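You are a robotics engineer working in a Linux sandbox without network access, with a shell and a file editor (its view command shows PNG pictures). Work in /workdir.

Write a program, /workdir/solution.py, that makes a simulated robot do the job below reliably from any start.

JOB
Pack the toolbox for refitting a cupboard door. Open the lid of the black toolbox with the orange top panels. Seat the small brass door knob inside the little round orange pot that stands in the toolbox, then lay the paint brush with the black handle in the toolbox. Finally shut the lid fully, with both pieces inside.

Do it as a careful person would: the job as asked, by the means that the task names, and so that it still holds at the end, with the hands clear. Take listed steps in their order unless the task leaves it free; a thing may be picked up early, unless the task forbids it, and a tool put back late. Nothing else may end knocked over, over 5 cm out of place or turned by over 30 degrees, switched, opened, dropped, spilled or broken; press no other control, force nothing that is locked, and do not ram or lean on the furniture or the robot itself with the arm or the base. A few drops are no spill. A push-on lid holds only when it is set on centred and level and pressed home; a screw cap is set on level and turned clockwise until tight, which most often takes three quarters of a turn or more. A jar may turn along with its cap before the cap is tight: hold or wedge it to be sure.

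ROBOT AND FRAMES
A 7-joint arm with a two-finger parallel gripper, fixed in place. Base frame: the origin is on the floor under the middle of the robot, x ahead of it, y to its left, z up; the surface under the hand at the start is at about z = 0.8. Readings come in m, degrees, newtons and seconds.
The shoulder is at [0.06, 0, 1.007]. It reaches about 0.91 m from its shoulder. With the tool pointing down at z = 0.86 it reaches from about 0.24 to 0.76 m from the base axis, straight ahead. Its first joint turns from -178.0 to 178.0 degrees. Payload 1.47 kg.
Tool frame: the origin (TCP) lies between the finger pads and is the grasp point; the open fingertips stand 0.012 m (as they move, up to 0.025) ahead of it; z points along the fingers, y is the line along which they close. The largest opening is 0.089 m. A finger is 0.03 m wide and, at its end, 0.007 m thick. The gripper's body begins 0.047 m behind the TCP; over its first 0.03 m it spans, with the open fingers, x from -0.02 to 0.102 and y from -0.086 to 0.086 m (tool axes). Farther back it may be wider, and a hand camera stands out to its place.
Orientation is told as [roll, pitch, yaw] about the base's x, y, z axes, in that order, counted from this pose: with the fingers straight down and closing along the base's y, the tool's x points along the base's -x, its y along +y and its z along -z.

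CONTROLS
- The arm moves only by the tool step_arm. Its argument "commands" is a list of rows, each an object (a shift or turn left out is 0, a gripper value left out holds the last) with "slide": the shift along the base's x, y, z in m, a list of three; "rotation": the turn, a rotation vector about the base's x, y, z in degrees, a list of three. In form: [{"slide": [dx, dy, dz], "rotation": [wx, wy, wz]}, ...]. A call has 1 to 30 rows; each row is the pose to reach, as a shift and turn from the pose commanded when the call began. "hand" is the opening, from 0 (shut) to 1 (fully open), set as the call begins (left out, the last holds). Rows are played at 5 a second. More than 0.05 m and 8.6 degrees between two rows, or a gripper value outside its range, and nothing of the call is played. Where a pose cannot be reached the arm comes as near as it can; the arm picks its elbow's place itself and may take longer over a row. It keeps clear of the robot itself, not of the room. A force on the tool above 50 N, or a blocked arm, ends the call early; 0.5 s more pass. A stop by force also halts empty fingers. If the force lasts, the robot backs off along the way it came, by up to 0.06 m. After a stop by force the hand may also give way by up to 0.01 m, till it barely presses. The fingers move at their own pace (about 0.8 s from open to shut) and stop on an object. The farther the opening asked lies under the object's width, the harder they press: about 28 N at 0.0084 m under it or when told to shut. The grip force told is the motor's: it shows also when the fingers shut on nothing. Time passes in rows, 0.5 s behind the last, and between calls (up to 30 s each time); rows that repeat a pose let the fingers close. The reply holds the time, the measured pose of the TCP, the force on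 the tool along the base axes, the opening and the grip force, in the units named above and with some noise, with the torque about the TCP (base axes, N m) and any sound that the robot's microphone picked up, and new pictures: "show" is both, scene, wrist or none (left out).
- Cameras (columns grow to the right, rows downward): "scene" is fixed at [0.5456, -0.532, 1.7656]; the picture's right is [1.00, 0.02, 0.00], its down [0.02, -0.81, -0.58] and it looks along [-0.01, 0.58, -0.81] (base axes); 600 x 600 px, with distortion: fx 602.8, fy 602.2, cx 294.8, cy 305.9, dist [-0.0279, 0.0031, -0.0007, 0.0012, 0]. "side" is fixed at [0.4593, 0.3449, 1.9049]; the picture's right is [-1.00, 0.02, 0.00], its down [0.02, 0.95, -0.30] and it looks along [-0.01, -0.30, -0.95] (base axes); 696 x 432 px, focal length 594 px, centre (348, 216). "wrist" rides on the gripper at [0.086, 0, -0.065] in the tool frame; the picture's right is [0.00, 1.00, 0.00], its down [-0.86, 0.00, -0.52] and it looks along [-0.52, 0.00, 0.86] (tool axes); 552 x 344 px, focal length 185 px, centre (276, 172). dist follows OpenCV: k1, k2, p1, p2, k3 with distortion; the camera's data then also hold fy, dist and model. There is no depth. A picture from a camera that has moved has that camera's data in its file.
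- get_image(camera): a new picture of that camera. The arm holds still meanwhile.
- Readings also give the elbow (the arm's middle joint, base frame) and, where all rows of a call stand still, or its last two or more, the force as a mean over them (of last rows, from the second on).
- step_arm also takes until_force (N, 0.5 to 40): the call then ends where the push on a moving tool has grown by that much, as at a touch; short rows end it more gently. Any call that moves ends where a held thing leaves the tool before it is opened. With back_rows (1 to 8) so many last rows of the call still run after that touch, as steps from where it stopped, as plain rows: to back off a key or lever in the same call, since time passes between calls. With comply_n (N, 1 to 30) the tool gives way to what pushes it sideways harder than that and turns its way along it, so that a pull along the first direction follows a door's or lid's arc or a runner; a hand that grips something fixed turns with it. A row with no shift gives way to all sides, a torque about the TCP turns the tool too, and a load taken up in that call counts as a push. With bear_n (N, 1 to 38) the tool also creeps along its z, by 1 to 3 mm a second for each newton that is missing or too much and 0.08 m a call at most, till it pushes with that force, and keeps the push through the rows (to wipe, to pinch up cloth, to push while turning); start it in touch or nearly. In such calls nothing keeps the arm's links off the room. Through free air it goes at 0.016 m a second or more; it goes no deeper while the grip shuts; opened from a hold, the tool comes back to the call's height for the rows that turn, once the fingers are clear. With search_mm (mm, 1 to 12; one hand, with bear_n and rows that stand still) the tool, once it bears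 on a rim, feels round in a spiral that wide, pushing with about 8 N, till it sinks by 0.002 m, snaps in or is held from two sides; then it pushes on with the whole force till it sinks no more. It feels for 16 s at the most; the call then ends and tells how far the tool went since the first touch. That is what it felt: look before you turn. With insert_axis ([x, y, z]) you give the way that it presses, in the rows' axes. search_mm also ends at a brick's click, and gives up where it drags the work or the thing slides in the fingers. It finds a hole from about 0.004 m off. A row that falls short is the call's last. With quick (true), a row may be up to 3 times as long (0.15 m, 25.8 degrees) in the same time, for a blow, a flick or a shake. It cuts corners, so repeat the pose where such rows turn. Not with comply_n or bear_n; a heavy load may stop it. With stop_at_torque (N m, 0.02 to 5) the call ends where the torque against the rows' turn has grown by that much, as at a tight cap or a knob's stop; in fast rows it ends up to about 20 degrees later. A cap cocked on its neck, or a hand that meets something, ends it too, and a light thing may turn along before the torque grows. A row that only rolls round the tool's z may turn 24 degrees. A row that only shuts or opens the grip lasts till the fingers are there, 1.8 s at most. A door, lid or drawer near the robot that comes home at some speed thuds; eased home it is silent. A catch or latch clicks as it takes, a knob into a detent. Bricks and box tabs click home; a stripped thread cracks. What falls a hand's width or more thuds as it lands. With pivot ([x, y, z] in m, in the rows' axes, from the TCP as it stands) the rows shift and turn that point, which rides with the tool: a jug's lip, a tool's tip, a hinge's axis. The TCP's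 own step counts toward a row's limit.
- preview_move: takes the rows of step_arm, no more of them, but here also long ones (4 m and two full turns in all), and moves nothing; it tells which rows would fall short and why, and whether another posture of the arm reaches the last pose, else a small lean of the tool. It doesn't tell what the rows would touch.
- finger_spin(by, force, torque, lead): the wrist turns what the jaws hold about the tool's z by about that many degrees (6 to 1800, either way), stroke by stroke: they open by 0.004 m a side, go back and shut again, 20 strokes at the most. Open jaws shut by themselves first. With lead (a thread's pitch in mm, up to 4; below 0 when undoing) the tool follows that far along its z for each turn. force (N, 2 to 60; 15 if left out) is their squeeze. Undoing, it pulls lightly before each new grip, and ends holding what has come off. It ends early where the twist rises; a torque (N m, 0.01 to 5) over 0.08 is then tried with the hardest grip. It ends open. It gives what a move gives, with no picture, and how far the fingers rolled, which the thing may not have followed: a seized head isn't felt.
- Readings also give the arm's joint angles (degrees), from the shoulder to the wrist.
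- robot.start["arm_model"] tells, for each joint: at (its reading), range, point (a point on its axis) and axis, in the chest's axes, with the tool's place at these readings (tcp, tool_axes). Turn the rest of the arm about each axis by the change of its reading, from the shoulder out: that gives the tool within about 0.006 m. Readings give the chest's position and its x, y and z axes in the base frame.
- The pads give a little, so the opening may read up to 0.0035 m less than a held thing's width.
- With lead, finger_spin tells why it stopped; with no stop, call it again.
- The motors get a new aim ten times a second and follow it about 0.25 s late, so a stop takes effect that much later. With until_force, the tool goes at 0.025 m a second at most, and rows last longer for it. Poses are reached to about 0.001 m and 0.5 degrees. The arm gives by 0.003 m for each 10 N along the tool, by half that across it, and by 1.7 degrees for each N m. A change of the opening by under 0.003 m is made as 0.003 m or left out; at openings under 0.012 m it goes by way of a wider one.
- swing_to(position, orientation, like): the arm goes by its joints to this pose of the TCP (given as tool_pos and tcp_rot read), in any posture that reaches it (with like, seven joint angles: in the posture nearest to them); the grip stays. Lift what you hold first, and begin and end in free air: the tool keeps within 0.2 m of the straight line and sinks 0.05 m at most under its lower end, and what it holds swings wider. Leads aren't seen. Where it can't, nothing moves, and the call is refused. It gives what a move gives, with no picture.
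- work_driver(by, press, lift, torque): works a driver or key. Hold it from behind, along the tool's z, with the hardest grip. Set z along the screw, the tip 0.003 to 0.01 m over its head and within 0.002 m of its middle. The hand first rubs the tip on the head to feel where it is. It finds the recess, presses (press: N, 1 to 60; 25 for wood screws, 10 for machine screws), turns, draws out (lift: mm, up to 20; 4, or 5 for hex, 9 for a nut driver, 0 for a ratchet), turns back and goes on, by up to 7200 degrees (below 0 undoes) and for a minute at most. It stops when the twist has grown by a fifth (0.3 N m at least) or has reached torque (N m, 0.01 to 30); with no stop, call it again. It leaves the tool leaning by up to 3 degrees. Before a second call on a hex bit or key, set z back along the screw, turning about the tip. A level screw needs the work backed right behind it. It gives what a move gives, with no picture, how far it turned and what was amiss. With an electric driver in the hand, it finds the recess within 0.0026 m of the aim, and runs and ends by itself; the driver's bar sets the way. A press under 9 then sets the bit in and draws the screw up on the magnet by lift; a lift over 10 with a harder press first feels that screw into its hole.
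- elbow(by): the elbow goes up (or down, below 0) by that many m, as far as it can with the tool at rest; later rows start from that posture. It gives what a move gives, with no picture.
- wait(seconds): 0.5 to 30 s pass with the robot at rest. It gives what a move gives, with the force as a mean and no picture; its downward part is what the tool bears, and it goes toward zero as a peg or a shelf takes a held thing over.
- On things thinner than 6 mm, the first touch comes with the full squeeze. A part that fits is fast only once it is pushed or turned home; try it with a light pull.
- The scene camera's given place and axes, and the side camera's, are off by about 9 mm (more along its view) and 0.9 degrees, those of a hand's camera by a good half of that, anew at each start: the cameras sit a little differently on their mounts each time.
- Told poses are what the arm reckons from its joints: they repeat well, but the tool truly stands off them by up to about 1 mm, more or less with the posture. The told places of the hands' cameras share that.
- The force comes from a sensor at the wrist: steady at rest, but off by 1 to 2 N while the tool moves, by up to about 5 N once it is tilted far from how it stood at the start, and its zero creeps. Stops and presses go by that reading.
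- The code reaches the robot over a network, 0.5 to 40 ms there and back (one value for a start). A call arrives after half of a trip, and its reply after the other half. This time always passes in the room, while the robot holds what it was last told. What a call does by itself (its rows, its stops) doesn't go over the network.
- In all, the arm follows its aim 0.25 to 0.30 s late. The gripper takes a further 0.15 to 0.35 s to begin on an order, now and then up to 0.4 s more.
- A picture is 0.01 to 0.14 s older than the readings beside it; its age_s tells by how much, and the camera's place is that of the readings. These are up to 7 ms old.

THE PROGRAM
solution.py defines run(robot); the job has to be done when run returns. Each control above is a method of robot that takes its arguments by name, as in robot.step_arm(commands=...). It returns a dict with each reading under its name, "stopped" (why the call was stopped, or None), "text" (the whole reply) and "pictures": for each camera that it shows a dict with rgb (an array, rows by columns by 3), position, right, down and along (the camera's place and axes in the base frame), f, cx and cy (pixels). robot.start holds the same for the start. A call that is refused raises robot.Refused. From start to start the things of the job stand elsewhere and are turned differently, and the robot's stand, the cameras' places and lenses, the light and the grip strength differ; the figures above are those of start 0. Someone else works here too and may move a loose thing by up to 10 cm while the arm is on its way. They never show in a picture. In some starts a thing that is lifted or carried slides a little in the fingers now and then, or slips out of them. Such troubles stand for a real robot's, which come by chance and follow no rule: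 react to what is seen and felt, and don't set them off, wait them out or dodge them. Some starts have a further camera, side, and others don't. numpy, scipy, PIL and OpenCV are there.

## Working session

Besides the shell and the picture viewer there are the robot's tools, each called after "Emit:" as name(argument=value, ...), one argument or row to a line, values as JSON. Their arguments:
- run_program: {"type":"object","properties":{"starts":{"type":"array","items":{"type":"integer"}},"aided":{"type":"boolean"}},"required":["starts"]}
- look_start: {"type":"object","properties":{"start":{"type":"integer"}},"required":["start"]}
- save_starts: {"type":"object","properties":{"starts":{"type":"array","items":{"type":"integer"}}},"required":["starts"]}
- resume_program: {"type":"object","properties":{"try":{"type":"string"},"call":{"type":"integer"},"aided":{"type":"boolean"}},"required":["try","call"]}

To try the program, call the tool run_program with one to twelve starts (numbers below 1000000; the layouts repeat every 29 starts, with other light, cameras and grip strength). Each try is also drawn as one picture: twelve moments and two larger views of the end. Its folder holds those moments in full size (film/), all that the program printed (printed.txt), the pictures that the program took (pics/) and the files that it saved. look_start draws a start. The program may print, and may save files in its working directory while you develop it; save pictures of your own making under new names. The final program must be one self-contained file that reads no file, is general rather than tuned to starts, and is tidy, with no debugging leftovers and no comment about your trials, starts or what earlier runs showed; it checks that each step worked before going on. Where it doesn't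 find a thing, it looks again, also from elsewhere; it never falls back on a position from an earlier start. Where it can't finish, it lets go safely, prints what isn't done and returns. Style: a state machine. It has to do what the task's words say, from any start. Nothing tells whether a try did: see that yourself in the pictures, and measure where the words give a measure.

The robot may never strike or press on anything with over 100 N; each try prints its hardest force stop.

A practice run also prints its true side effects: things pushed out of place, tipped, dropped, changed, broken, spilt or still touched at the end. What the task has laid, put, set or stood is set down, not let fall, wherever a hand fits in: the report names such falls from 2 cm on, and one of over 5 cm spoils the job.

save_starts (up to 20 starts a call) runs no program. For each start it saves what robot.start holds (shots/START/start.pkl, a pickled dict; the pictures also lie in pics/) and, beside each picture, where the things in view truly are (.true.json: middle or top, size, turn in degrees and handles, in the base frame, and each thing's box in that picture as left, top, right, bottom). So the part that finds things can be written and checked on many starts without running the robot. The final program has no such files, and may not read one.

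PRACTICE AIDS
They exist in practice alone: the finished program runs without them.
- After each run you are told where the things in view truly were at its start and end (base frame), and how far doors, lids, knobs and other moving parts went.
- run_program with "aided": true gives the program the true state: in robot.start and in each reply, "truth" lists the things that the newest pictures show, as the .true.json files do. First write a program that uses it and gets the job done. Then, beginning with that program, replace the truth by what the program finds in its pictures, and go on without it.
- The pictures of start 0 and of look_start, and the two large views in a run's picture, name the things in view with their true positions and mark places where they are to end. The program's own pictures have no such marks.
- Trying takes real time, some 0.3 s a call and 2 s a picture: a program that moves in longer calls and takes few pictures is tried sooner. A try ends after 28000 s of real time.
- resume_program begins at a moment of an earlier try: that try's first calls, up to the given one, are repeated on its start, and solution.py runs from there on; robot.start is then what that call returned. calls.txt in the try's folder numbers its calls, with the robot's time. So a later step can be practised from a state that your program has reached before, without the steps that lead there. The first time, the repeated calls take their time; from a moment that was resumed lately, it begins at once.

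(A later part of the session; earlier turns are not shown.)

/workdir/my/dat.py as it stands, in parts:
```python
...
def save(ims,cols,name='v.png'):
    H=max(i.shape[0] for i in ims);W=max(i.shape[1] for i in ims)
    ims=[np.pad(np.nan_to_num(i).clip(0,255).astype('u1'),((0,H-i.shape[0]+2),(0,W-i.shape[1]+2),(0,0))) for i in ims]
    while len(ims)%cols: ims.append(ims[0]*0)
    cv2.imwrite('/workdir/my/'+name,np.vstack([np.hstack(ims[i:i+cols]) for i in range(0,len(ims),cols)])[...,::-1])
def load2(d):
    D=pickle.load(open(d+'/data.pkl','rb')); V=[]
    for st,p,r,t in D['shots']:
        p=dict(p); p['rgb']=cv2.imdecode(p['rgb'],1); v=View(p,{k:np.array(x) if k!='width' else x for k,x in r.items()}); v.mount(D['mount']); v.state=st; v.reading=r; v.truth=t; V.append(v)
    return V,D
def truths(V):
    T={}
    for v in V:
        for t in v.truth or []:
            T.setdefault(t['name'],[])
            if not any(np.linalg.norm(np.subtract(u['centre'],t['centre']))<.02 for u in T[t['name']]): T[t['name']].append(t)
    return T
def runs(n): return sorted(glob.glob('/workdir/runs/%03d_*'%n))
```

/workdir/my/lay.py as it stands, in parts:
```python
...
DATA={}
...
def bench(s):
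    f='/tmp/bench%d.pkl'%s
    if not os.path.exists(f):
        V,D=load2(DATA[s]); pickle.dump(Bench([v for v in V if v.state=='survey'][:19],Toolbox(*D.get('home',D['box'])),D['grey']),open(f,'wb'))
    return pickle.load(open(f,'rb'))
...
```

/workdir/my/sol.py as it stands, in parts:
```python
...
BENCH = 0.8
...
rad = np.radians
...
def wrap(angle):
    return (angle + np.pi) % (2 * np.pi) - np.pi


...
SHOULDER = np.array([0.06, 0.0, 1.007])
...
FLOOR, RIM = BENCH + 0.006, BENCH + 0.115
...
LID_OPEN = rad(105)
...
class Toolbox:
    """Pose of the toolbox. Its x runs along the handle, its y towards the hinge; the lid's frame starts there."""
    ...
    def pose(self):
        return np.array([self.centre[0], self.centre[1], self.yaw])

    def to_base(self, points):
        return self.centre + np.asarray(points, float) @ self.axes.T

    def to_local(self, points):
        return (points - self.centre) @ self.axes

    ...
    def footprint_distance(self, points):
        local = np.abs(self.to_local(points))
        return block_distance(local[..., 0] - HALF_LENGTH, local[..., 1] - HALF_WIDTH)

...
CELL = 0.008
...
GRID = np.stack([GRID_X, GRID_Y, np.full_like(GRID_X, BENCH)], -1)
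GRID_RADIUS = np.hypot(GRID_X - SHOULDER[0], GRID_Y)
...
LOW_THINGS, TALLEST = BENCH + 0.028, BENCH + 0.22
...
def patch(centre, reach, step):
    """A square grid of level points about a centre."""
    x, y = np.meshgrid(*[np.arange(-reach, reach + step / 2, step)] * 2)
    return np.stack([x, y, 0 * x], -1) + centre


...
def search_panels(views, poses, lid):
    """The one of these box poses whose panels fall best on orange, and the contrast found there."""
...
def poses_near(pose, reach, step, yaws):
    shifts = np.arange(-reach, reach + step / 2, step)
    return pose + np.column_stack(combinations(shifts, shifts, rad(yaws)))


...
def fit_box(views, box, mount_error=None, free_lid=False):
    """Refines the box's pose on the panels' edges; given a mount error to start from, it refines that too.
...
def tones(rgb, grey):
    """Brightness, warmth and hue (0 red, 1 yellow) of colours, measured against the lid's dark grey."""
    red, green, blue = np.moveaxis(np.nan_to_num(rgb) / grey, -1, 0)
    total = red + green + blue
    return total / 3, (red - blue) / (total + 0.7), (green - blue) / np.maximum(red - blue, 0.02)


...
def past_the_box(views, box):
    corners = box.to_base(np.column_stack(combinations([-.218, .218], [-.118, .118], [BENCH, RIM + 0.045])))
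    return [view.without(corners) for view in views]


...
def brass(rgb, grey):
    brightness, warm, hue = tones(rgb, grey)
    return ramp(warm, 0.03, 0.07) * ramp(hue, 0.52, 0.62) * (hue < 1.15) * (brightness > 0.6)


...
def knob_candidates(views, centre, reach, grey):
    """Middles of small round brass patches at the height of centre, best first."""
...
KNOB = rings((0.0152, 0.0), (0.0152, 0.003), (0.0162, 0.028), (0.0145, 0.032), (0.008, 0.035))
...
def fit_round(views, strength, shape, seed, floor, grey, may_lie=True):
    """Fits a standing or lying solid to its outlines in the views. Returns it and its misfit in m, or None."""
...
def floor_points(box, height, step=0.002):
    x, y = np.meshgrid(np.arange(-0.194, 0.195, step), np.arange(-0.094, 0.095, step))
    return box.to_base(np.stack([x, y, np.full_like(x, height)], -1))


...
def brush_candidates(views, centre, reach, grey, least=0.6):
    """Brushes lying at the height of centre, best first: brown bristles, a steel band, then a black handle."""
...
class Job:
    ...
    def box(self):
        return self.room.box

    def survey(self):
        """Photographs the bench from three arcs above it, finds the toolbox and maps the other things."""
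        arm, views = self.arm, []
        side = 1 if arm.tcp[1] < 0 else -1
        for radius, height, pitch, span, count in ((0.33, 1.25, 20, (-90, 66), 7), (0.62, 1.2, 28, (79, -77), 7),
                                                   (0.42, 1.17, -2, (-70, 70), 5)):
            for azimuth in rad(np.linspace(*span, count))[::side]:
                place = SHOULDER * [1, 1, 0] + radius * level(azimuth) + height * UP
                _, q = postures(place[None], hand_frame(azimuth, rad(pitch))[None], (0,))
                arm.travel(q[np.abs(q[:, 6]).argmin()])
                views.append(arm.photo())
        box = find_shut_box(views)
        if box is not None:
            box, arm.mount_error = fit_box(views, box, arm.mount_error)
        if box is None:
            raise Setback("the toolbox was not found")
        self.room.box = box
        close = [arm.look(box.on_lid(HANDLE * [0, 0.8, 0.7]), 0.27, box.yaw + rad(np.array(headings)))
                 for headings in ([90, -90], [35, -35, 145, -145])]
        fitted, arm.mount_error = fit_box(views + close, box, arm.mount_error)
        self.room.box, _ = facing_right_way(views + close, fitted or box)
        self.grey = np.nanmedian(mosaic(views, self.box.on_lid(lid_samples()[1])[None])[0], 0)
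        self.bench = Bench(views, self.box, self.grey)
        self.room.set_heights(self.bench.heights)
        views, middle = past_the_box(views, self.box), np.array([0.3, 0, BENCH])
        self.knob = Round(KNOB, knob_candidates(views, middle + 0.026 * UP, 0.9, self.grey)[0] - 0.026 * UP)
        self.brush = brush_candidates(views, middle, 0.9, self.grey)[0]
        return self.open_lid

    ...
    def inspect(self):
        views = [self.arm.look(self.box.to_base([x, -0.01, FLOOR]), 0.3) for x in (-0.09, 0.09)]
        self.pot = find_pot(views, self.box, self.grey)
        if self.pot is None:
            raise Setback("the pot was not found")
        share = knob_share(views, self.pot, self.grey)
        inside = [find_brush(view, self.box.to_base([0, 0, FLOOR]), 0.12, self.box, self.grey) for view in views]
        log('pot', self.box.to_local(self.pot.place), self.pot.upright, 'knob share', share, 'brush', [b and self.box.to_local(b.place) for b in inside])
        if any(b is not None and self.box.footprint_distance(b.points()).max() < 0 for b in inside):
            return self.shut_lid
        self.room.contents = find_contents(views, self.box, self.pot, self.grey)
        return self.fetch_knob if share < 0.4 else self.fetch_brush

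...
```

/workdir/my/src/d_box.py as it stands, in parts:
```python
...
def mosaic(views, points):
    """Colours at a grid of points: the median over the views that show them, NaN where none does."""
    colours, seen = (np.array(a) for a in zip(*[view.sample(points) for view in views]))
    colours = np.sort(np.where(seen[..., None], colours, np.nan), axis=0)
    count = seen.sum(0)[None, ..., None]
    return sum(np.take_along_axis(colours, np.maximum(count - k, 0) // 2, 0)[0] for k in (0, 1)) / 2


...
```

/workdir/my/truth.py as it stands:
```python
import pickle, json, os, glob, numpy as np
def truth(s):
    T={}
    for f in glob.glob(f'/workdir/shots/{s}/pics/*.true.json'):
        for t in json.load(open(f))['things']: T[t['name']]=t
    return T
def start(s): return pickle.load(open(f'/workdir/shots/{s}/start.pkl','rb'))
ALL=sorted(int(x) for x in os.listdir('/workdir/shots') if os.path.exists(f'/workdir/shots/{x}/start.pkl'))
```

View /workdir/my/v.png

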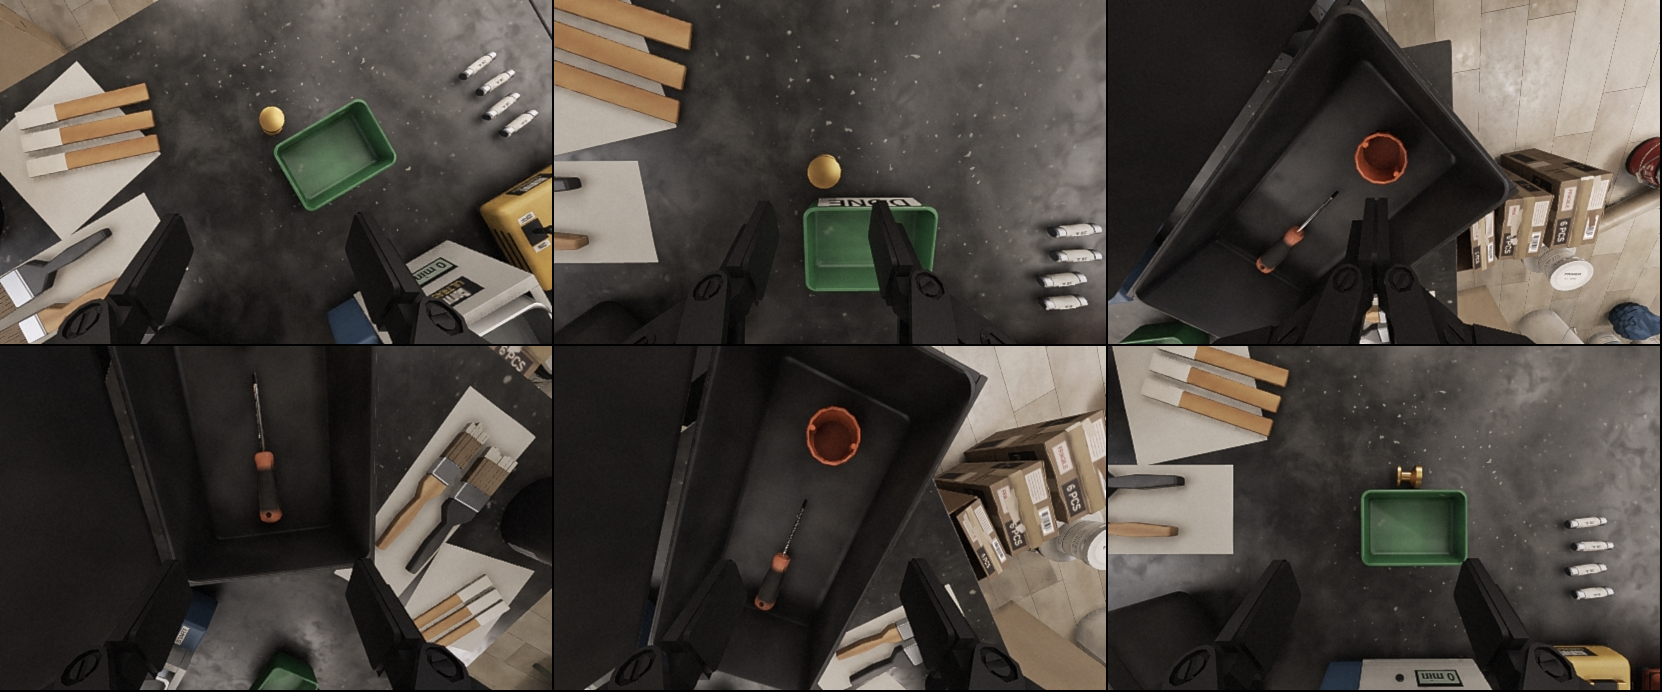

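```bash
cd /workdir/my; cat t15.py; cat > t24.py <<'EOF'
from lay import *
ims=[]
for s in map(int,sys.argv[1:]):
    V,D=load2(DATA[s]); V=[v for v in V if v.state=='survey'][:19]; box=Toolbox(*D['box']); B=bench(s)
    P=GRID[::1,::1]; P=cv2.resize(GRID,None,fx=3,fy=3,interpolation=cv2.INTER_LINEAR)
    im=np.nan_to_num(mosaic(past_the_box(V,box),P)); im=255*(im/255)**.6
    up=lambda m:cv2.resize(m.astype('u1'),None,fx=3,fy=3,interpolation=cv2.INTER_NEAREST)
    im=np.ascontiguousarray(im.astype('u1'))
    for m,c in ((B.heights>LOW_THINGS,(255,0,0)),(B.low,(255,255,0)),(B.paper,(0,255,255)),(B.depth>0,(0,255,0)),(box.footprint_distance(GRID)<0,(255,0,255))):
        cv2.drawContours(im,cv2.findContours(up(m),cv2.RETR_LIST,cv2.CHAIN_APPROX_NONE)[0],-1,c,1)
    px=lambda p:(int((p[0]+.5)/CELL*3),int((p[1]+1.1)/CELL*3))
    cv2.line(im,px(box.to_base([-.2,.1,0])),px(box.to_base([.2,.1,0])),(255,255,255),3); cv2.circle(im,px(SHOULDER),8,(255,255,255),2)
    im=im[110:-110,190:][::-1].copy(); cv2.putText(im,str(s),(5,25),0,1,(255,255,255),2); ims.append(im)
save(ims,4)
EOF
python t24.py 0 21 8 17 23 24 1 12
```

```text
from dat import *
ims=[]
for d in sum([runs(int(n)) for n in sys.argv[1:]],[]):
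    V,D=load2(d); box=Toolbox(*D['box']); S=[v for v in V if v.state=='survey'][:19]
    b=Bench(S,box,D['grey']); W=past_the_box(S,box)
    im=255*(np.nan_to_num(mosaic(W,GRID))/255)**.7*np.where(b.depth>0,1,.55)[...,None]
    im[b.bare&(b.depth>0)]+=[0,0,50]; im[b.paper]=255; im[b.low]=[255,0,255]
    col=cv2.applyColorMap(((b.heights-.76)/.3*255).clip(0,255).astype('u1'),cv2.COLORMAP_TURBO)[...,::-1]; hi=(b.heights>.822); im[hi]=col[hi]; im[b.heights==TALLEST]=[60,0,0]
    im[abs(box.footprint_distance(GRID))<.005]=[255,255,0]
    im=cv2.resize(im[25:-35,55:].clip(0,255).astype('u1'),None,fx=2,fy=2,interpolation=cv2.INTER_NEAREST)
    cv2.putText(im,str(int(d.split('start')[1])%29),(5,20),0,.7,(255,255,255),2); ims.append(im)
save(ims,6)
```

View /workdir/my/v.png

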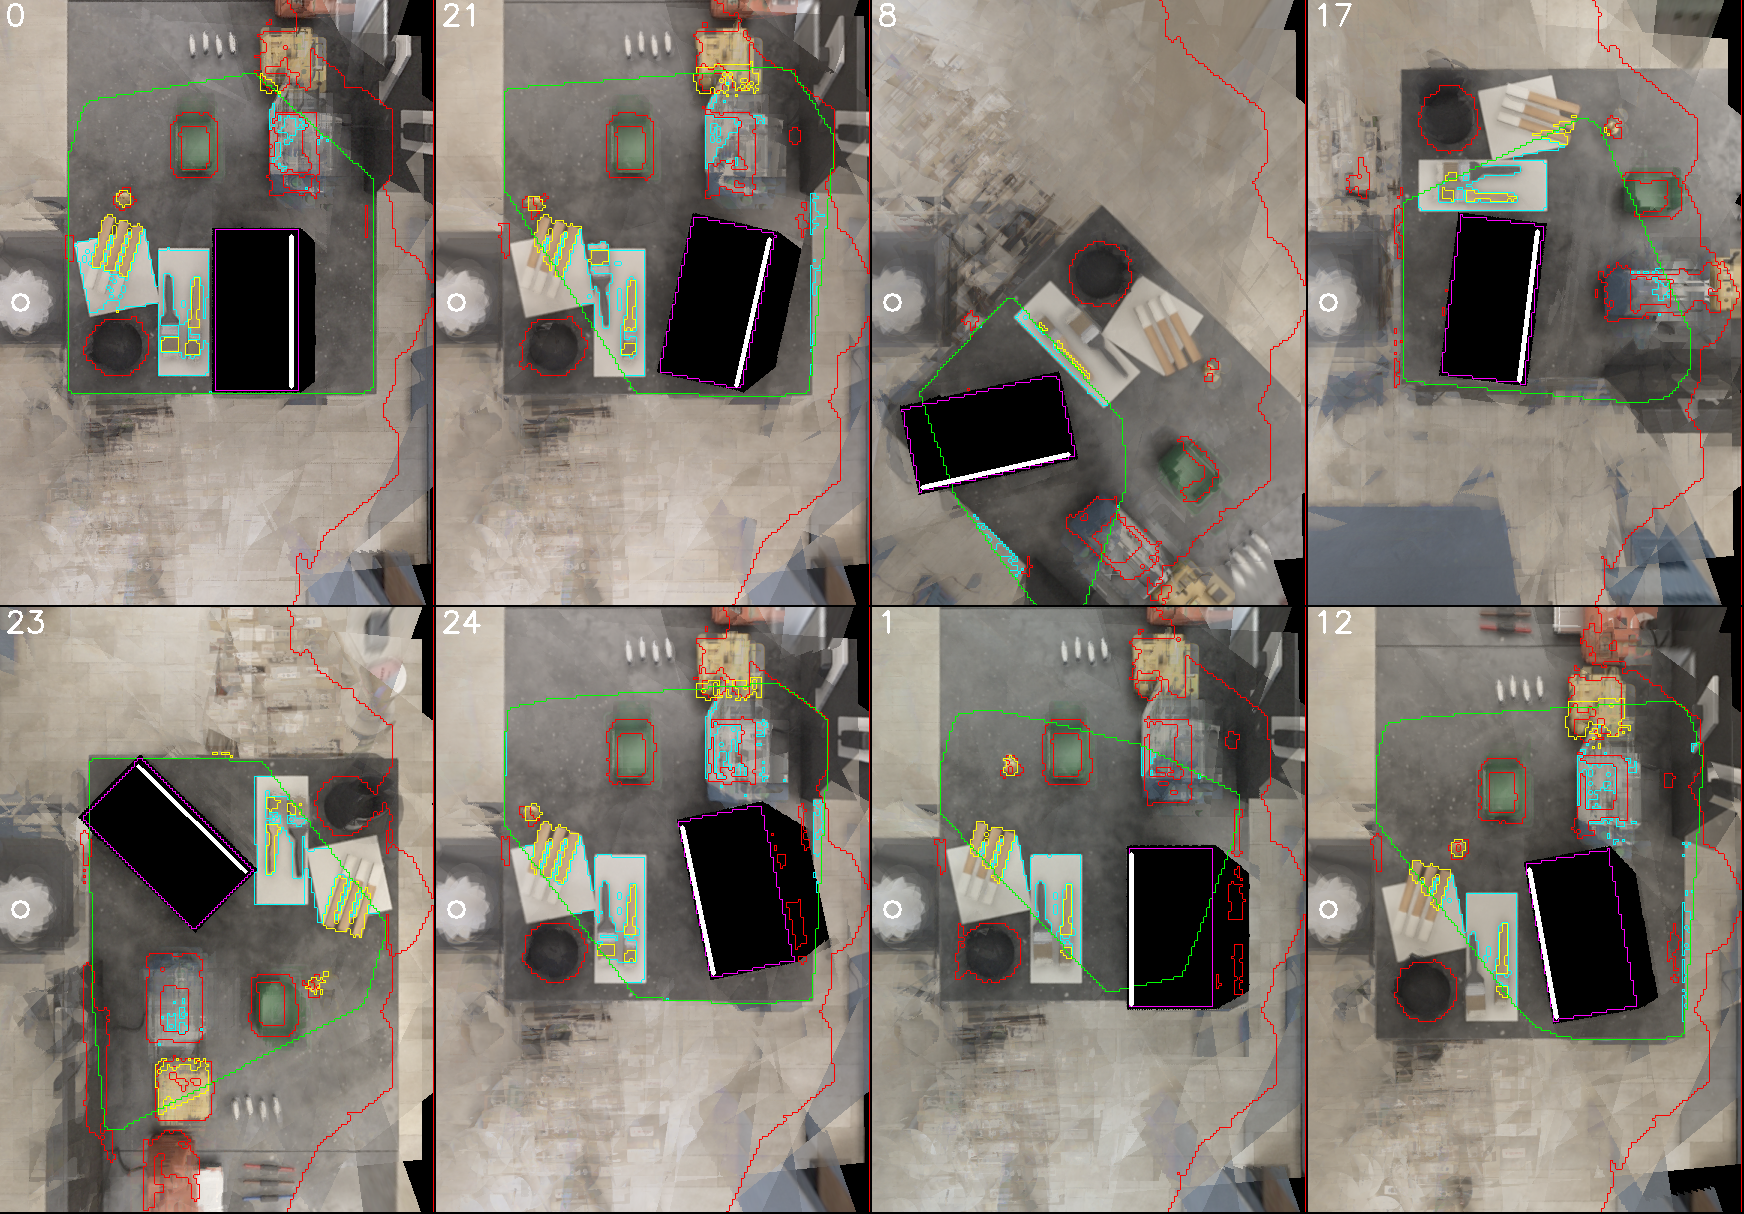

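```bash
cd /workdir/my; cat > t25.py <<'EOF'
from lay import *
ims=[]
for s in sorted(DATA):
    V,D=load2(DATA[s]); T=truths(V); V=[v for v in V if v.state=='survey'][:19]; box=Toolbox(*D['box'])
    W=past_the_box(V,box); b,w,h=tones(mosaic(W,GRID),D['grey'])
    B=bench(s); near=(box.footprint_distance(GRID)<.25)&(GRID_RADIUS>.25)
    c=np.array(T['paper strip'][0]['centre']); strip=(np.linalg.norm((GRID-c)[...,:2],axis=-1)<.15)&(b>2)&(w<.05)
    fl=near&(B.depth==0)&(b>2)&(np.linalg.norm((GRID-c)[...,:2],axis=-1)>.4)
    print(s,'paper b',np.percentile(b[strip],[10,50,90]).round(1),'w',np.percentile(w[strip],[10,50,90]).round(3),'floor b',fl.any() and np.percentile(b[fl],[10,50,90]).round(1),fl.any() and np.percentile(w[fl],[3,10,50,90]).round(3))
EOF
python t25.py
```

```text
0 paper b [2.1 2.6 3. ] w [0.005 0.011 0.018] floor b [2.1 2.3 2.6] [0.02  0.025 0.037 0.045]
1 paper b [2.4 3.  3.4] w [-0.004  0.002  0.01 ] floor b [2.1 2.3 2.8] [0.007 0.013 0.028 0.036]
2 paper b [2.5 3.2 3.6] w [0.001 0.008 0.019] floor b [2.  2.1 2.3] [0.018 0.026 0.035 0.042]
3 paper b [2.3 3.2 3.5] w [-0.01  -0.002  0.009] floor b [2.1 2.3 2.8] [0.007 0.016 0.032 0.045]
4 paper b [2.3 2.9 3.3] w [-0.005  0.005  0.014] floor b [2.1 2.3 2.6] [0.015 0.021 0.034 0.042]
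5 paper b [2.3 2.7 3. ] w [-0.013 -0.006 -0.001] floor b [2.  2.1 2.3] [0.008 0.014 0.026 0.032]
6 paper b [2.4 3.  3.3] w [-0.021 -0.014 -0.001] floor b [2.1 2.3 2.5] [-0.017  0.002  0.026  0.035]
7 paper b [2.3 3.1 3.6] w [-0.011 -0.004  0.007] floor b [2.1 2.3 2.5] [0.014 0.022 0.031 0.038]
8 paper b [2.5 3.3 3.8] w [-0.004  0.002  0.011] floor b [2.1 2.4 2.9] [-0.031 -0.01   0.024  0.034]
9 paper b [2.4 2.9 3.4] w [-0.001  0.006  0.014] floor b [2.1 2.4 2.8] [-0.001  0.012  0.032  0.042]
10 paper b [2.3 2.8 2.9] w [-0.007 -0.002  0.009] floor b [2.2 2.5 2.8] [-0.004  0.001  0.02   0.032]
11 paper b [2.3 3.  3.1] w [-0.01  -0.005  0.009] floor b [2.1 2.4 2.9] [-0.003  0.006  0.023  0.034]
12 paper b [2.3 2.8 3. ] w [-0.002  0.003  0.01 ] floor b [2.1 2.3 2.7] [0.008 0.018 0.033 0.041]
13 paper b [2.6 3.4 3.8] w [-0.006  0.002  0.012] floor b [2.1 2.2 2.4] [0.014 0.031 0.038 0.045]
14 paper b [2.3 2.9 3.3] w [-0.004  0.003  0.011] floor b [2.1 2.4 3. ] [-0.002  0.01   0.029  0.046]
15 paper b [2.3 2.9 3.3] w [-0.034 -0.022 -0.003] floor b [2.2 2.4 2.8] [-0.039 -0.021  0.016  0.033]
16 paper b [2.5 3.2 3.6] w [-0.006  0.002  0.011] floor b [2.1 2.3 2.6] [-0.013  0.013  0.034  0.042]
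17 paper b [2.3 3.  3.3] w [-0.008 -0.002  0.006] floor b [2.  2.2 2.3] [0.008 0.016 0.026 0.033]
18 paper b [2.3 2.9 3.1] w [-0.004  0.001  0.016] floor b [2.1 2.4 3. ] [-0.003  0.006  0.029  0.041]
19 paper b [2.3 2.9 3. ] w [-0.009 -0.003  0.011] floor b [2.1 2.5 2.8] [-0.002  0.003  0.018  0.033]
20 paper b [2.3 3.  3.6] w [-0.009 -0.     0.01 ] floor b [2.1 2.3 2.8] [-0.028 -0.013  0.028  0.038]
21 paper b [2.3 2.8 3.1] w [-0.003  0.003  0.011] floor b [2.  2.2 2.6] [0.012 0.018 0.032 0.04 ]
22 paper b [2.2 2.8 3.2] w [-0.022 -0.015  0.002] floor b [2.  2.2 2.6] [-0.022 -0.013  0.021  0.033]
23 paper b [2.4 3.  3.3] w [-0.007 -0.001  0.007] floor b [2.1 2.4 2.9] [-0.007  0.003  0.021  0.032]
24 paper b [2.3 2.8 3.1] w [-0.017 -0.006  0.005] floor b [2.  2.2 2.5] [-0.001  0.011  0.026  0.033]
25 paper b [2.3 3.  3.2] w [-0.002  0.001  0.007] floor b [2.1 2.4 2.7] [0.005 0.013 0.029 0.052]
26 paper b [2.3 2.8 3.1] w [-0.015 -0.007  0.006] floor b [2.  2.2 2.5] [0.02  0.023 0.031 0.041]
27 paper b [2.4 3.1 3.5] w [-0.015 -0.008  0.003] floor b [2.2 2.4 2.6] [-0.042 -0.039  0.023  0.035]
28 paper b [2.2 2.9 3.3] w [0.004 0.013 0.019] floor b [2.1 2.4 3. ] [0.004 0.015 0.033 0.057]
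```

```bash
cd /workdir/my; cat > t26.py <<'EOF'
from dat import *
ims=[]
for d in runs(17):
    V,D=load2(d); box=Toolbox(*D['box']); I=[v for v in V if v.state=='inspect']
    if len(I)<6: continue
    for v in I[-2:]:
        im=mosaic([v],floor_points(box,FLOOR+.012,.001)); ims.append(255*(np.nan_to_num(im)/255)**.6)
        f=[len(brush_candidates([v],box.to_base([0,0,FLOOR]),.22,D['grey'],l)) for l in (.6,.4,.2,.1,.05)]
        print(d[-3:],f,box.to_local(v.place))
save(ims,4)
EOF
python t26.py
```

```text
102 [1, 1, 3, 3, 3] [-0.0968 -0.0091  1.1129]
102 [1, 1, 2, 3, 3] [ 0.095  -0.0034  1.1127]
103 [1, 1, 3, 3, 3] [-0.0898 -0.0085  1.1062]
103 [1, 1, 2, 3, 3] [ 0.0902 -0.0091  1.1051]
107 [1, 1, 3, 3, 3] [-0.0896 -0.0109  1.1173]
107 [1, 1, 3, 3, 3] [ 0.0898 -0.0104  1.117 ]
109 [1, 1, 3, 3, 3] [-0.0888 -0.0124  1.1049]
109 [1, 1, 2, 3, 3] [ 0.0885 -0.007   1.1049]
112 [1, 1, 3, 3, 3] [-0.0904 -0.0044  1.1023]
112 [1, 1, 3, 3, 3] [ 0.0855 -0.0061  1.1022]
113 [1, 1, 1, 3, 3] [-0.0122 -0.0351  1.0959]
113 [0, 0, 0, 0, 0] [ 0.0935 -0.0127  1.107 ]
115 [0, 0, 0, 0, 0] [-0.0868 -0.0057  1.1151]
115 [0, 1, 2, 3, 3] [ 0.0963 -0.0074  1.1144]
```

View /workdir/my/v.png

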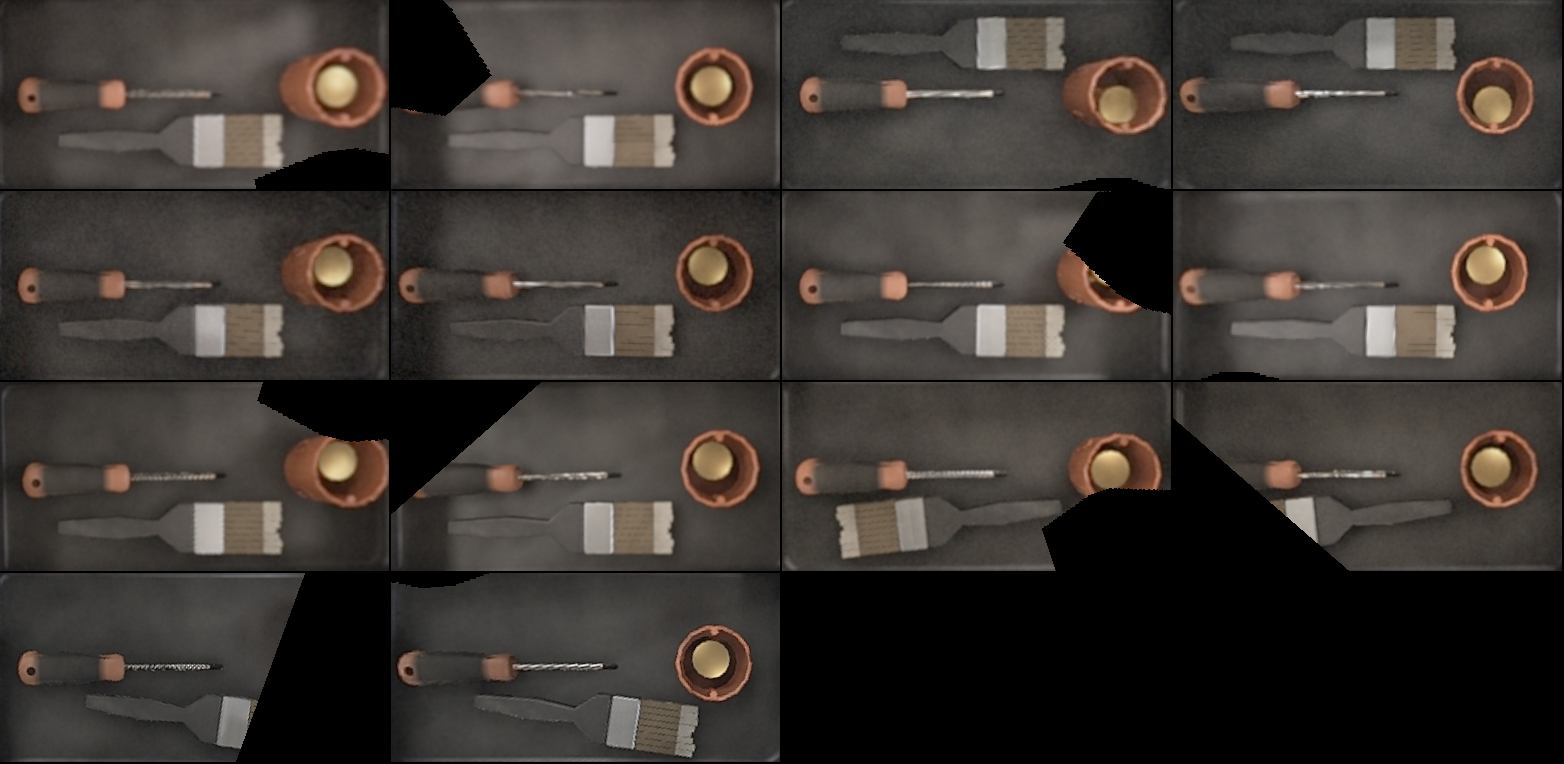

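```bash
cd /workdir/my; cat > t27.py <<'EOF'
from dat import *
for d in runs(17)+runs(18):
    V,D=load2(d)
    for i,v in enumerate(V):
        if v.state not in('open_lid','shut_lid'): continue
        T={t['name']:t for t in v.truth}
        if 'toolbox' not in T: continue
        first=V[i-1].state!=v.state; lid=LID_OPEN if (v.state=='open_lid')!=first else 0.
        tb=Toolbox(*T['toolbox']['centre'][:2],rad(T['toolbox']['yaw']),lid); b=Toolbox(*D['box'],lid)
        f=fit_box([v],b)[0]; g=fit_box([v],b,free_lid=True)[0]
        off=Toolbox(*b.pose()+[.06,-.05,.15],lid); t=time.time()
        r,c=search_panels([v],poses_near(off.pose(),.12,.008,range(-30,31,3)),lid); h=fit_box([v],r)[0]
        e=lambda x:'None' if x is None else '%s %.1f l%.1f'%(np.round(tb.to_local(x.centre)[:2]*1000),np.degrees(wrap(x.yaw-tb.yaw)),np.degrees(x.lid))
        print(d[-3:],int(np.degrees(lid)),'old',e(b),'| fit',e(f),'| free',e(g),'| search %.2f'%c,e(h))
V,D=load2('/workdir/runs/018_start134'); v=V[30]; box=Toolbox(*D['box'])
import sol
print(knob_candidates([v],np.array([.81,-.21,.826]),.2,D['grey']))
print(fit_round([v],brass,KNOB,np.array([.803,-.257,.82]),BENCH,D['grey'],False)[1]); r=fit_round([v],brass,KNOB,np.array([.803,-.257,.82]),BENCH,D['grey']); print(r[0].place,r[0].heading,r[1])
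P=patch(np.array([.803,-.257,.82]),.05,.0005); im=mosaic([v],P); b,w,h=tones(im,D['grey'])
save([im,np.dstack([brass(im,D['grey'])*255]*3),np.dstack([w*1000]*3),np.dstack([h*255]*3)],4)
EOF
python t27.py
```

```text
102 0 old [0. 1.] -0.2 l0.0 | fit [-1.  0.] -0.2 l0.0 | free [-1.  0.] -0.3 l-0.2 | search 0.09 None
102 105 old [0. 1.] -0.2 l105.0 | fit [-1. -1.] -1.3 l105.0 | free [-1. -2.] -1.3 l105.1 | search 0.14 [-1. -1.] -1.3 l105.0
102 105 old [0. 1.] -0.2 l105.0 | fit [-2. -2.] -1.4 l105.0 | free [-2. -2.] -1.4 l105.3 | search 0.14 [-2. -2.] -1.4 l105.0
102 0 old [0. 1.] -0.2 l0.0 | fit [-1.  1.] -0.2 l0.0 | free [-1.  1.] -0.2 l0.0 | search 0.09 [-1.  1.] -0.2 l0.0
103 0 old [-0.  0.] 0.5 l0.0 | fit [1. 0.] 0.6 l0.0 | free [0. 0.] 0.6 l0.0 | search 0.13 [1. 0.] 0.6 l0.0
103 105 old [-0.  0.] 0.5 l105.0 | fit [ 5. -4.] 2.2 l105.0 | free [ 5. -4.] 2.2 l105.1 | search 0.14 [ 5. -4.] 2.2 l105.0
103 105 old [-0.  0.] 0.5 l105.0 | fit [ 5. -4.] 2.2 l105.0 | free [ 5. -4.] 2.2 l105.3 | search 0.14 [ 5. -4.] 2.2 l105.0
103 0 old [-0.  0.] 0.5 l0.0 | fit [1. 1.] 0.6 l0.0 | free [1. 1.] 0.6 l-0.0 | search 0.13 [18.  0.] 0.8 l0.0
107 0 old [-0. -0.] -0.4 l0.0 | fit None | free None | search 0.10 None
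107 105 old [-0. -2.] -0.4 l105.0 | fit None | free None | search 0.11 None
107 105 old [-0. -0.] -0.4 l105.0 | fit None | free None | search 0.12 None
107 0 old [-0. -0.] -0.4 l0.0 | fit None | free None | search 0.11 None
109 0 old [-0.  0.] 0.4 l0.0 | fit [-2.  0.] 0.4 l0.0 | free [-2.  0.] 0.4 l-0.1 | search 0.09 [-18.   1.] 0.9 l0.0
109 105 old [1. 0.] 0.4 l105.0 | fit [-3. -2.] -0.9 l105.0 | free [-2. -2.] -0.8 l105.1 | search 0.14 None
109 105 old [1. 0.] 0.4 l105.0 | fit [-3. -2.] -0.9 l105.0 | free [-2. -2.] -0.8 l105.1 | search 0.14 None
109 0 old [1. 0.] 0.4 l0.0 | fit [-1.  0.] 0.4 l0.0 | free [-1.  0.] 0.4 l-0.2 | search 0.09 [-16.   1.] 0.8 l0.0
112 0 old [ 0. -0.] 0.2 l0.0 | fit None | free None | search 0.09 None
112 105 old [ 0. -0.] 0.2 l105.0 | fit None | free None | search 0.11 None
113 0 old [0. 1.] 0.3 l0.0 | fit None | free None | search 0.12 None
113 105 old [0. 1.] 0.3 l105.0 | fit None | free None | search 0.12 None
113 105 old [0. 1.] 0.3 l105.0 | fit [-1.  1.] 0.4 l105.0 | free None | search 0.12 [-1.  1.] 0.4 l105.0
113 0 old [0. 1.] 0.3 l0.0 | fit None | free None | search 0.12 None
114 0 old [-0. -2.] 0.2 l0.0 | fit [-2. -1.] 0.2 l0.0 | free [-1. -1.] 0.3 l-0.2 | search 0.10 [-2. -1.] 0.2 l0.0
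114 105 old [-0. -2.] 0.2 l105.0 | fit None | free [-1. -2.] 0.1 l104.8 | search 0.14 None
115 0 old [1. 0.] -0.2 l0.0 | fit None | free None | search 0.12 None
115 105 old [ 1. -1.] -0.2 l105.0 | fit None | free None | search 0.13 None
118 0 old [-1.  0.] -0.3 l0.0 | fit None | free None | search 0.09 None
118 105 old [-0. -1.] -0.3 l105.0 | fit None | free None | search 0.11 None
134 0 old [-0.  0.] 0.2 l0.0 | fit None | free None | search 0.10 None
134 105 old [-0.  0.] 0.2 l105.0 | fit None | free None | search 0.12 None
135 0 old [0. 0.] -0.1 l0.0 | fit None | free None | search 0.08 None
135 105 old [0. 0.] -0.1 l105.0 | fit None | free None | search 0.10 None
140 0 old [ 0. -2.] -0.1 l0.0 | fit None | free None | search 0.09 None
140 105 old [ 1. -8.] -0.1 l105.0 | fit None | free None | search 0.11 None
[]
0.0017217747796108452
[ 0.802  -0.2601  0.8   ] 4.665560330353028 0.0005995387347615006
```

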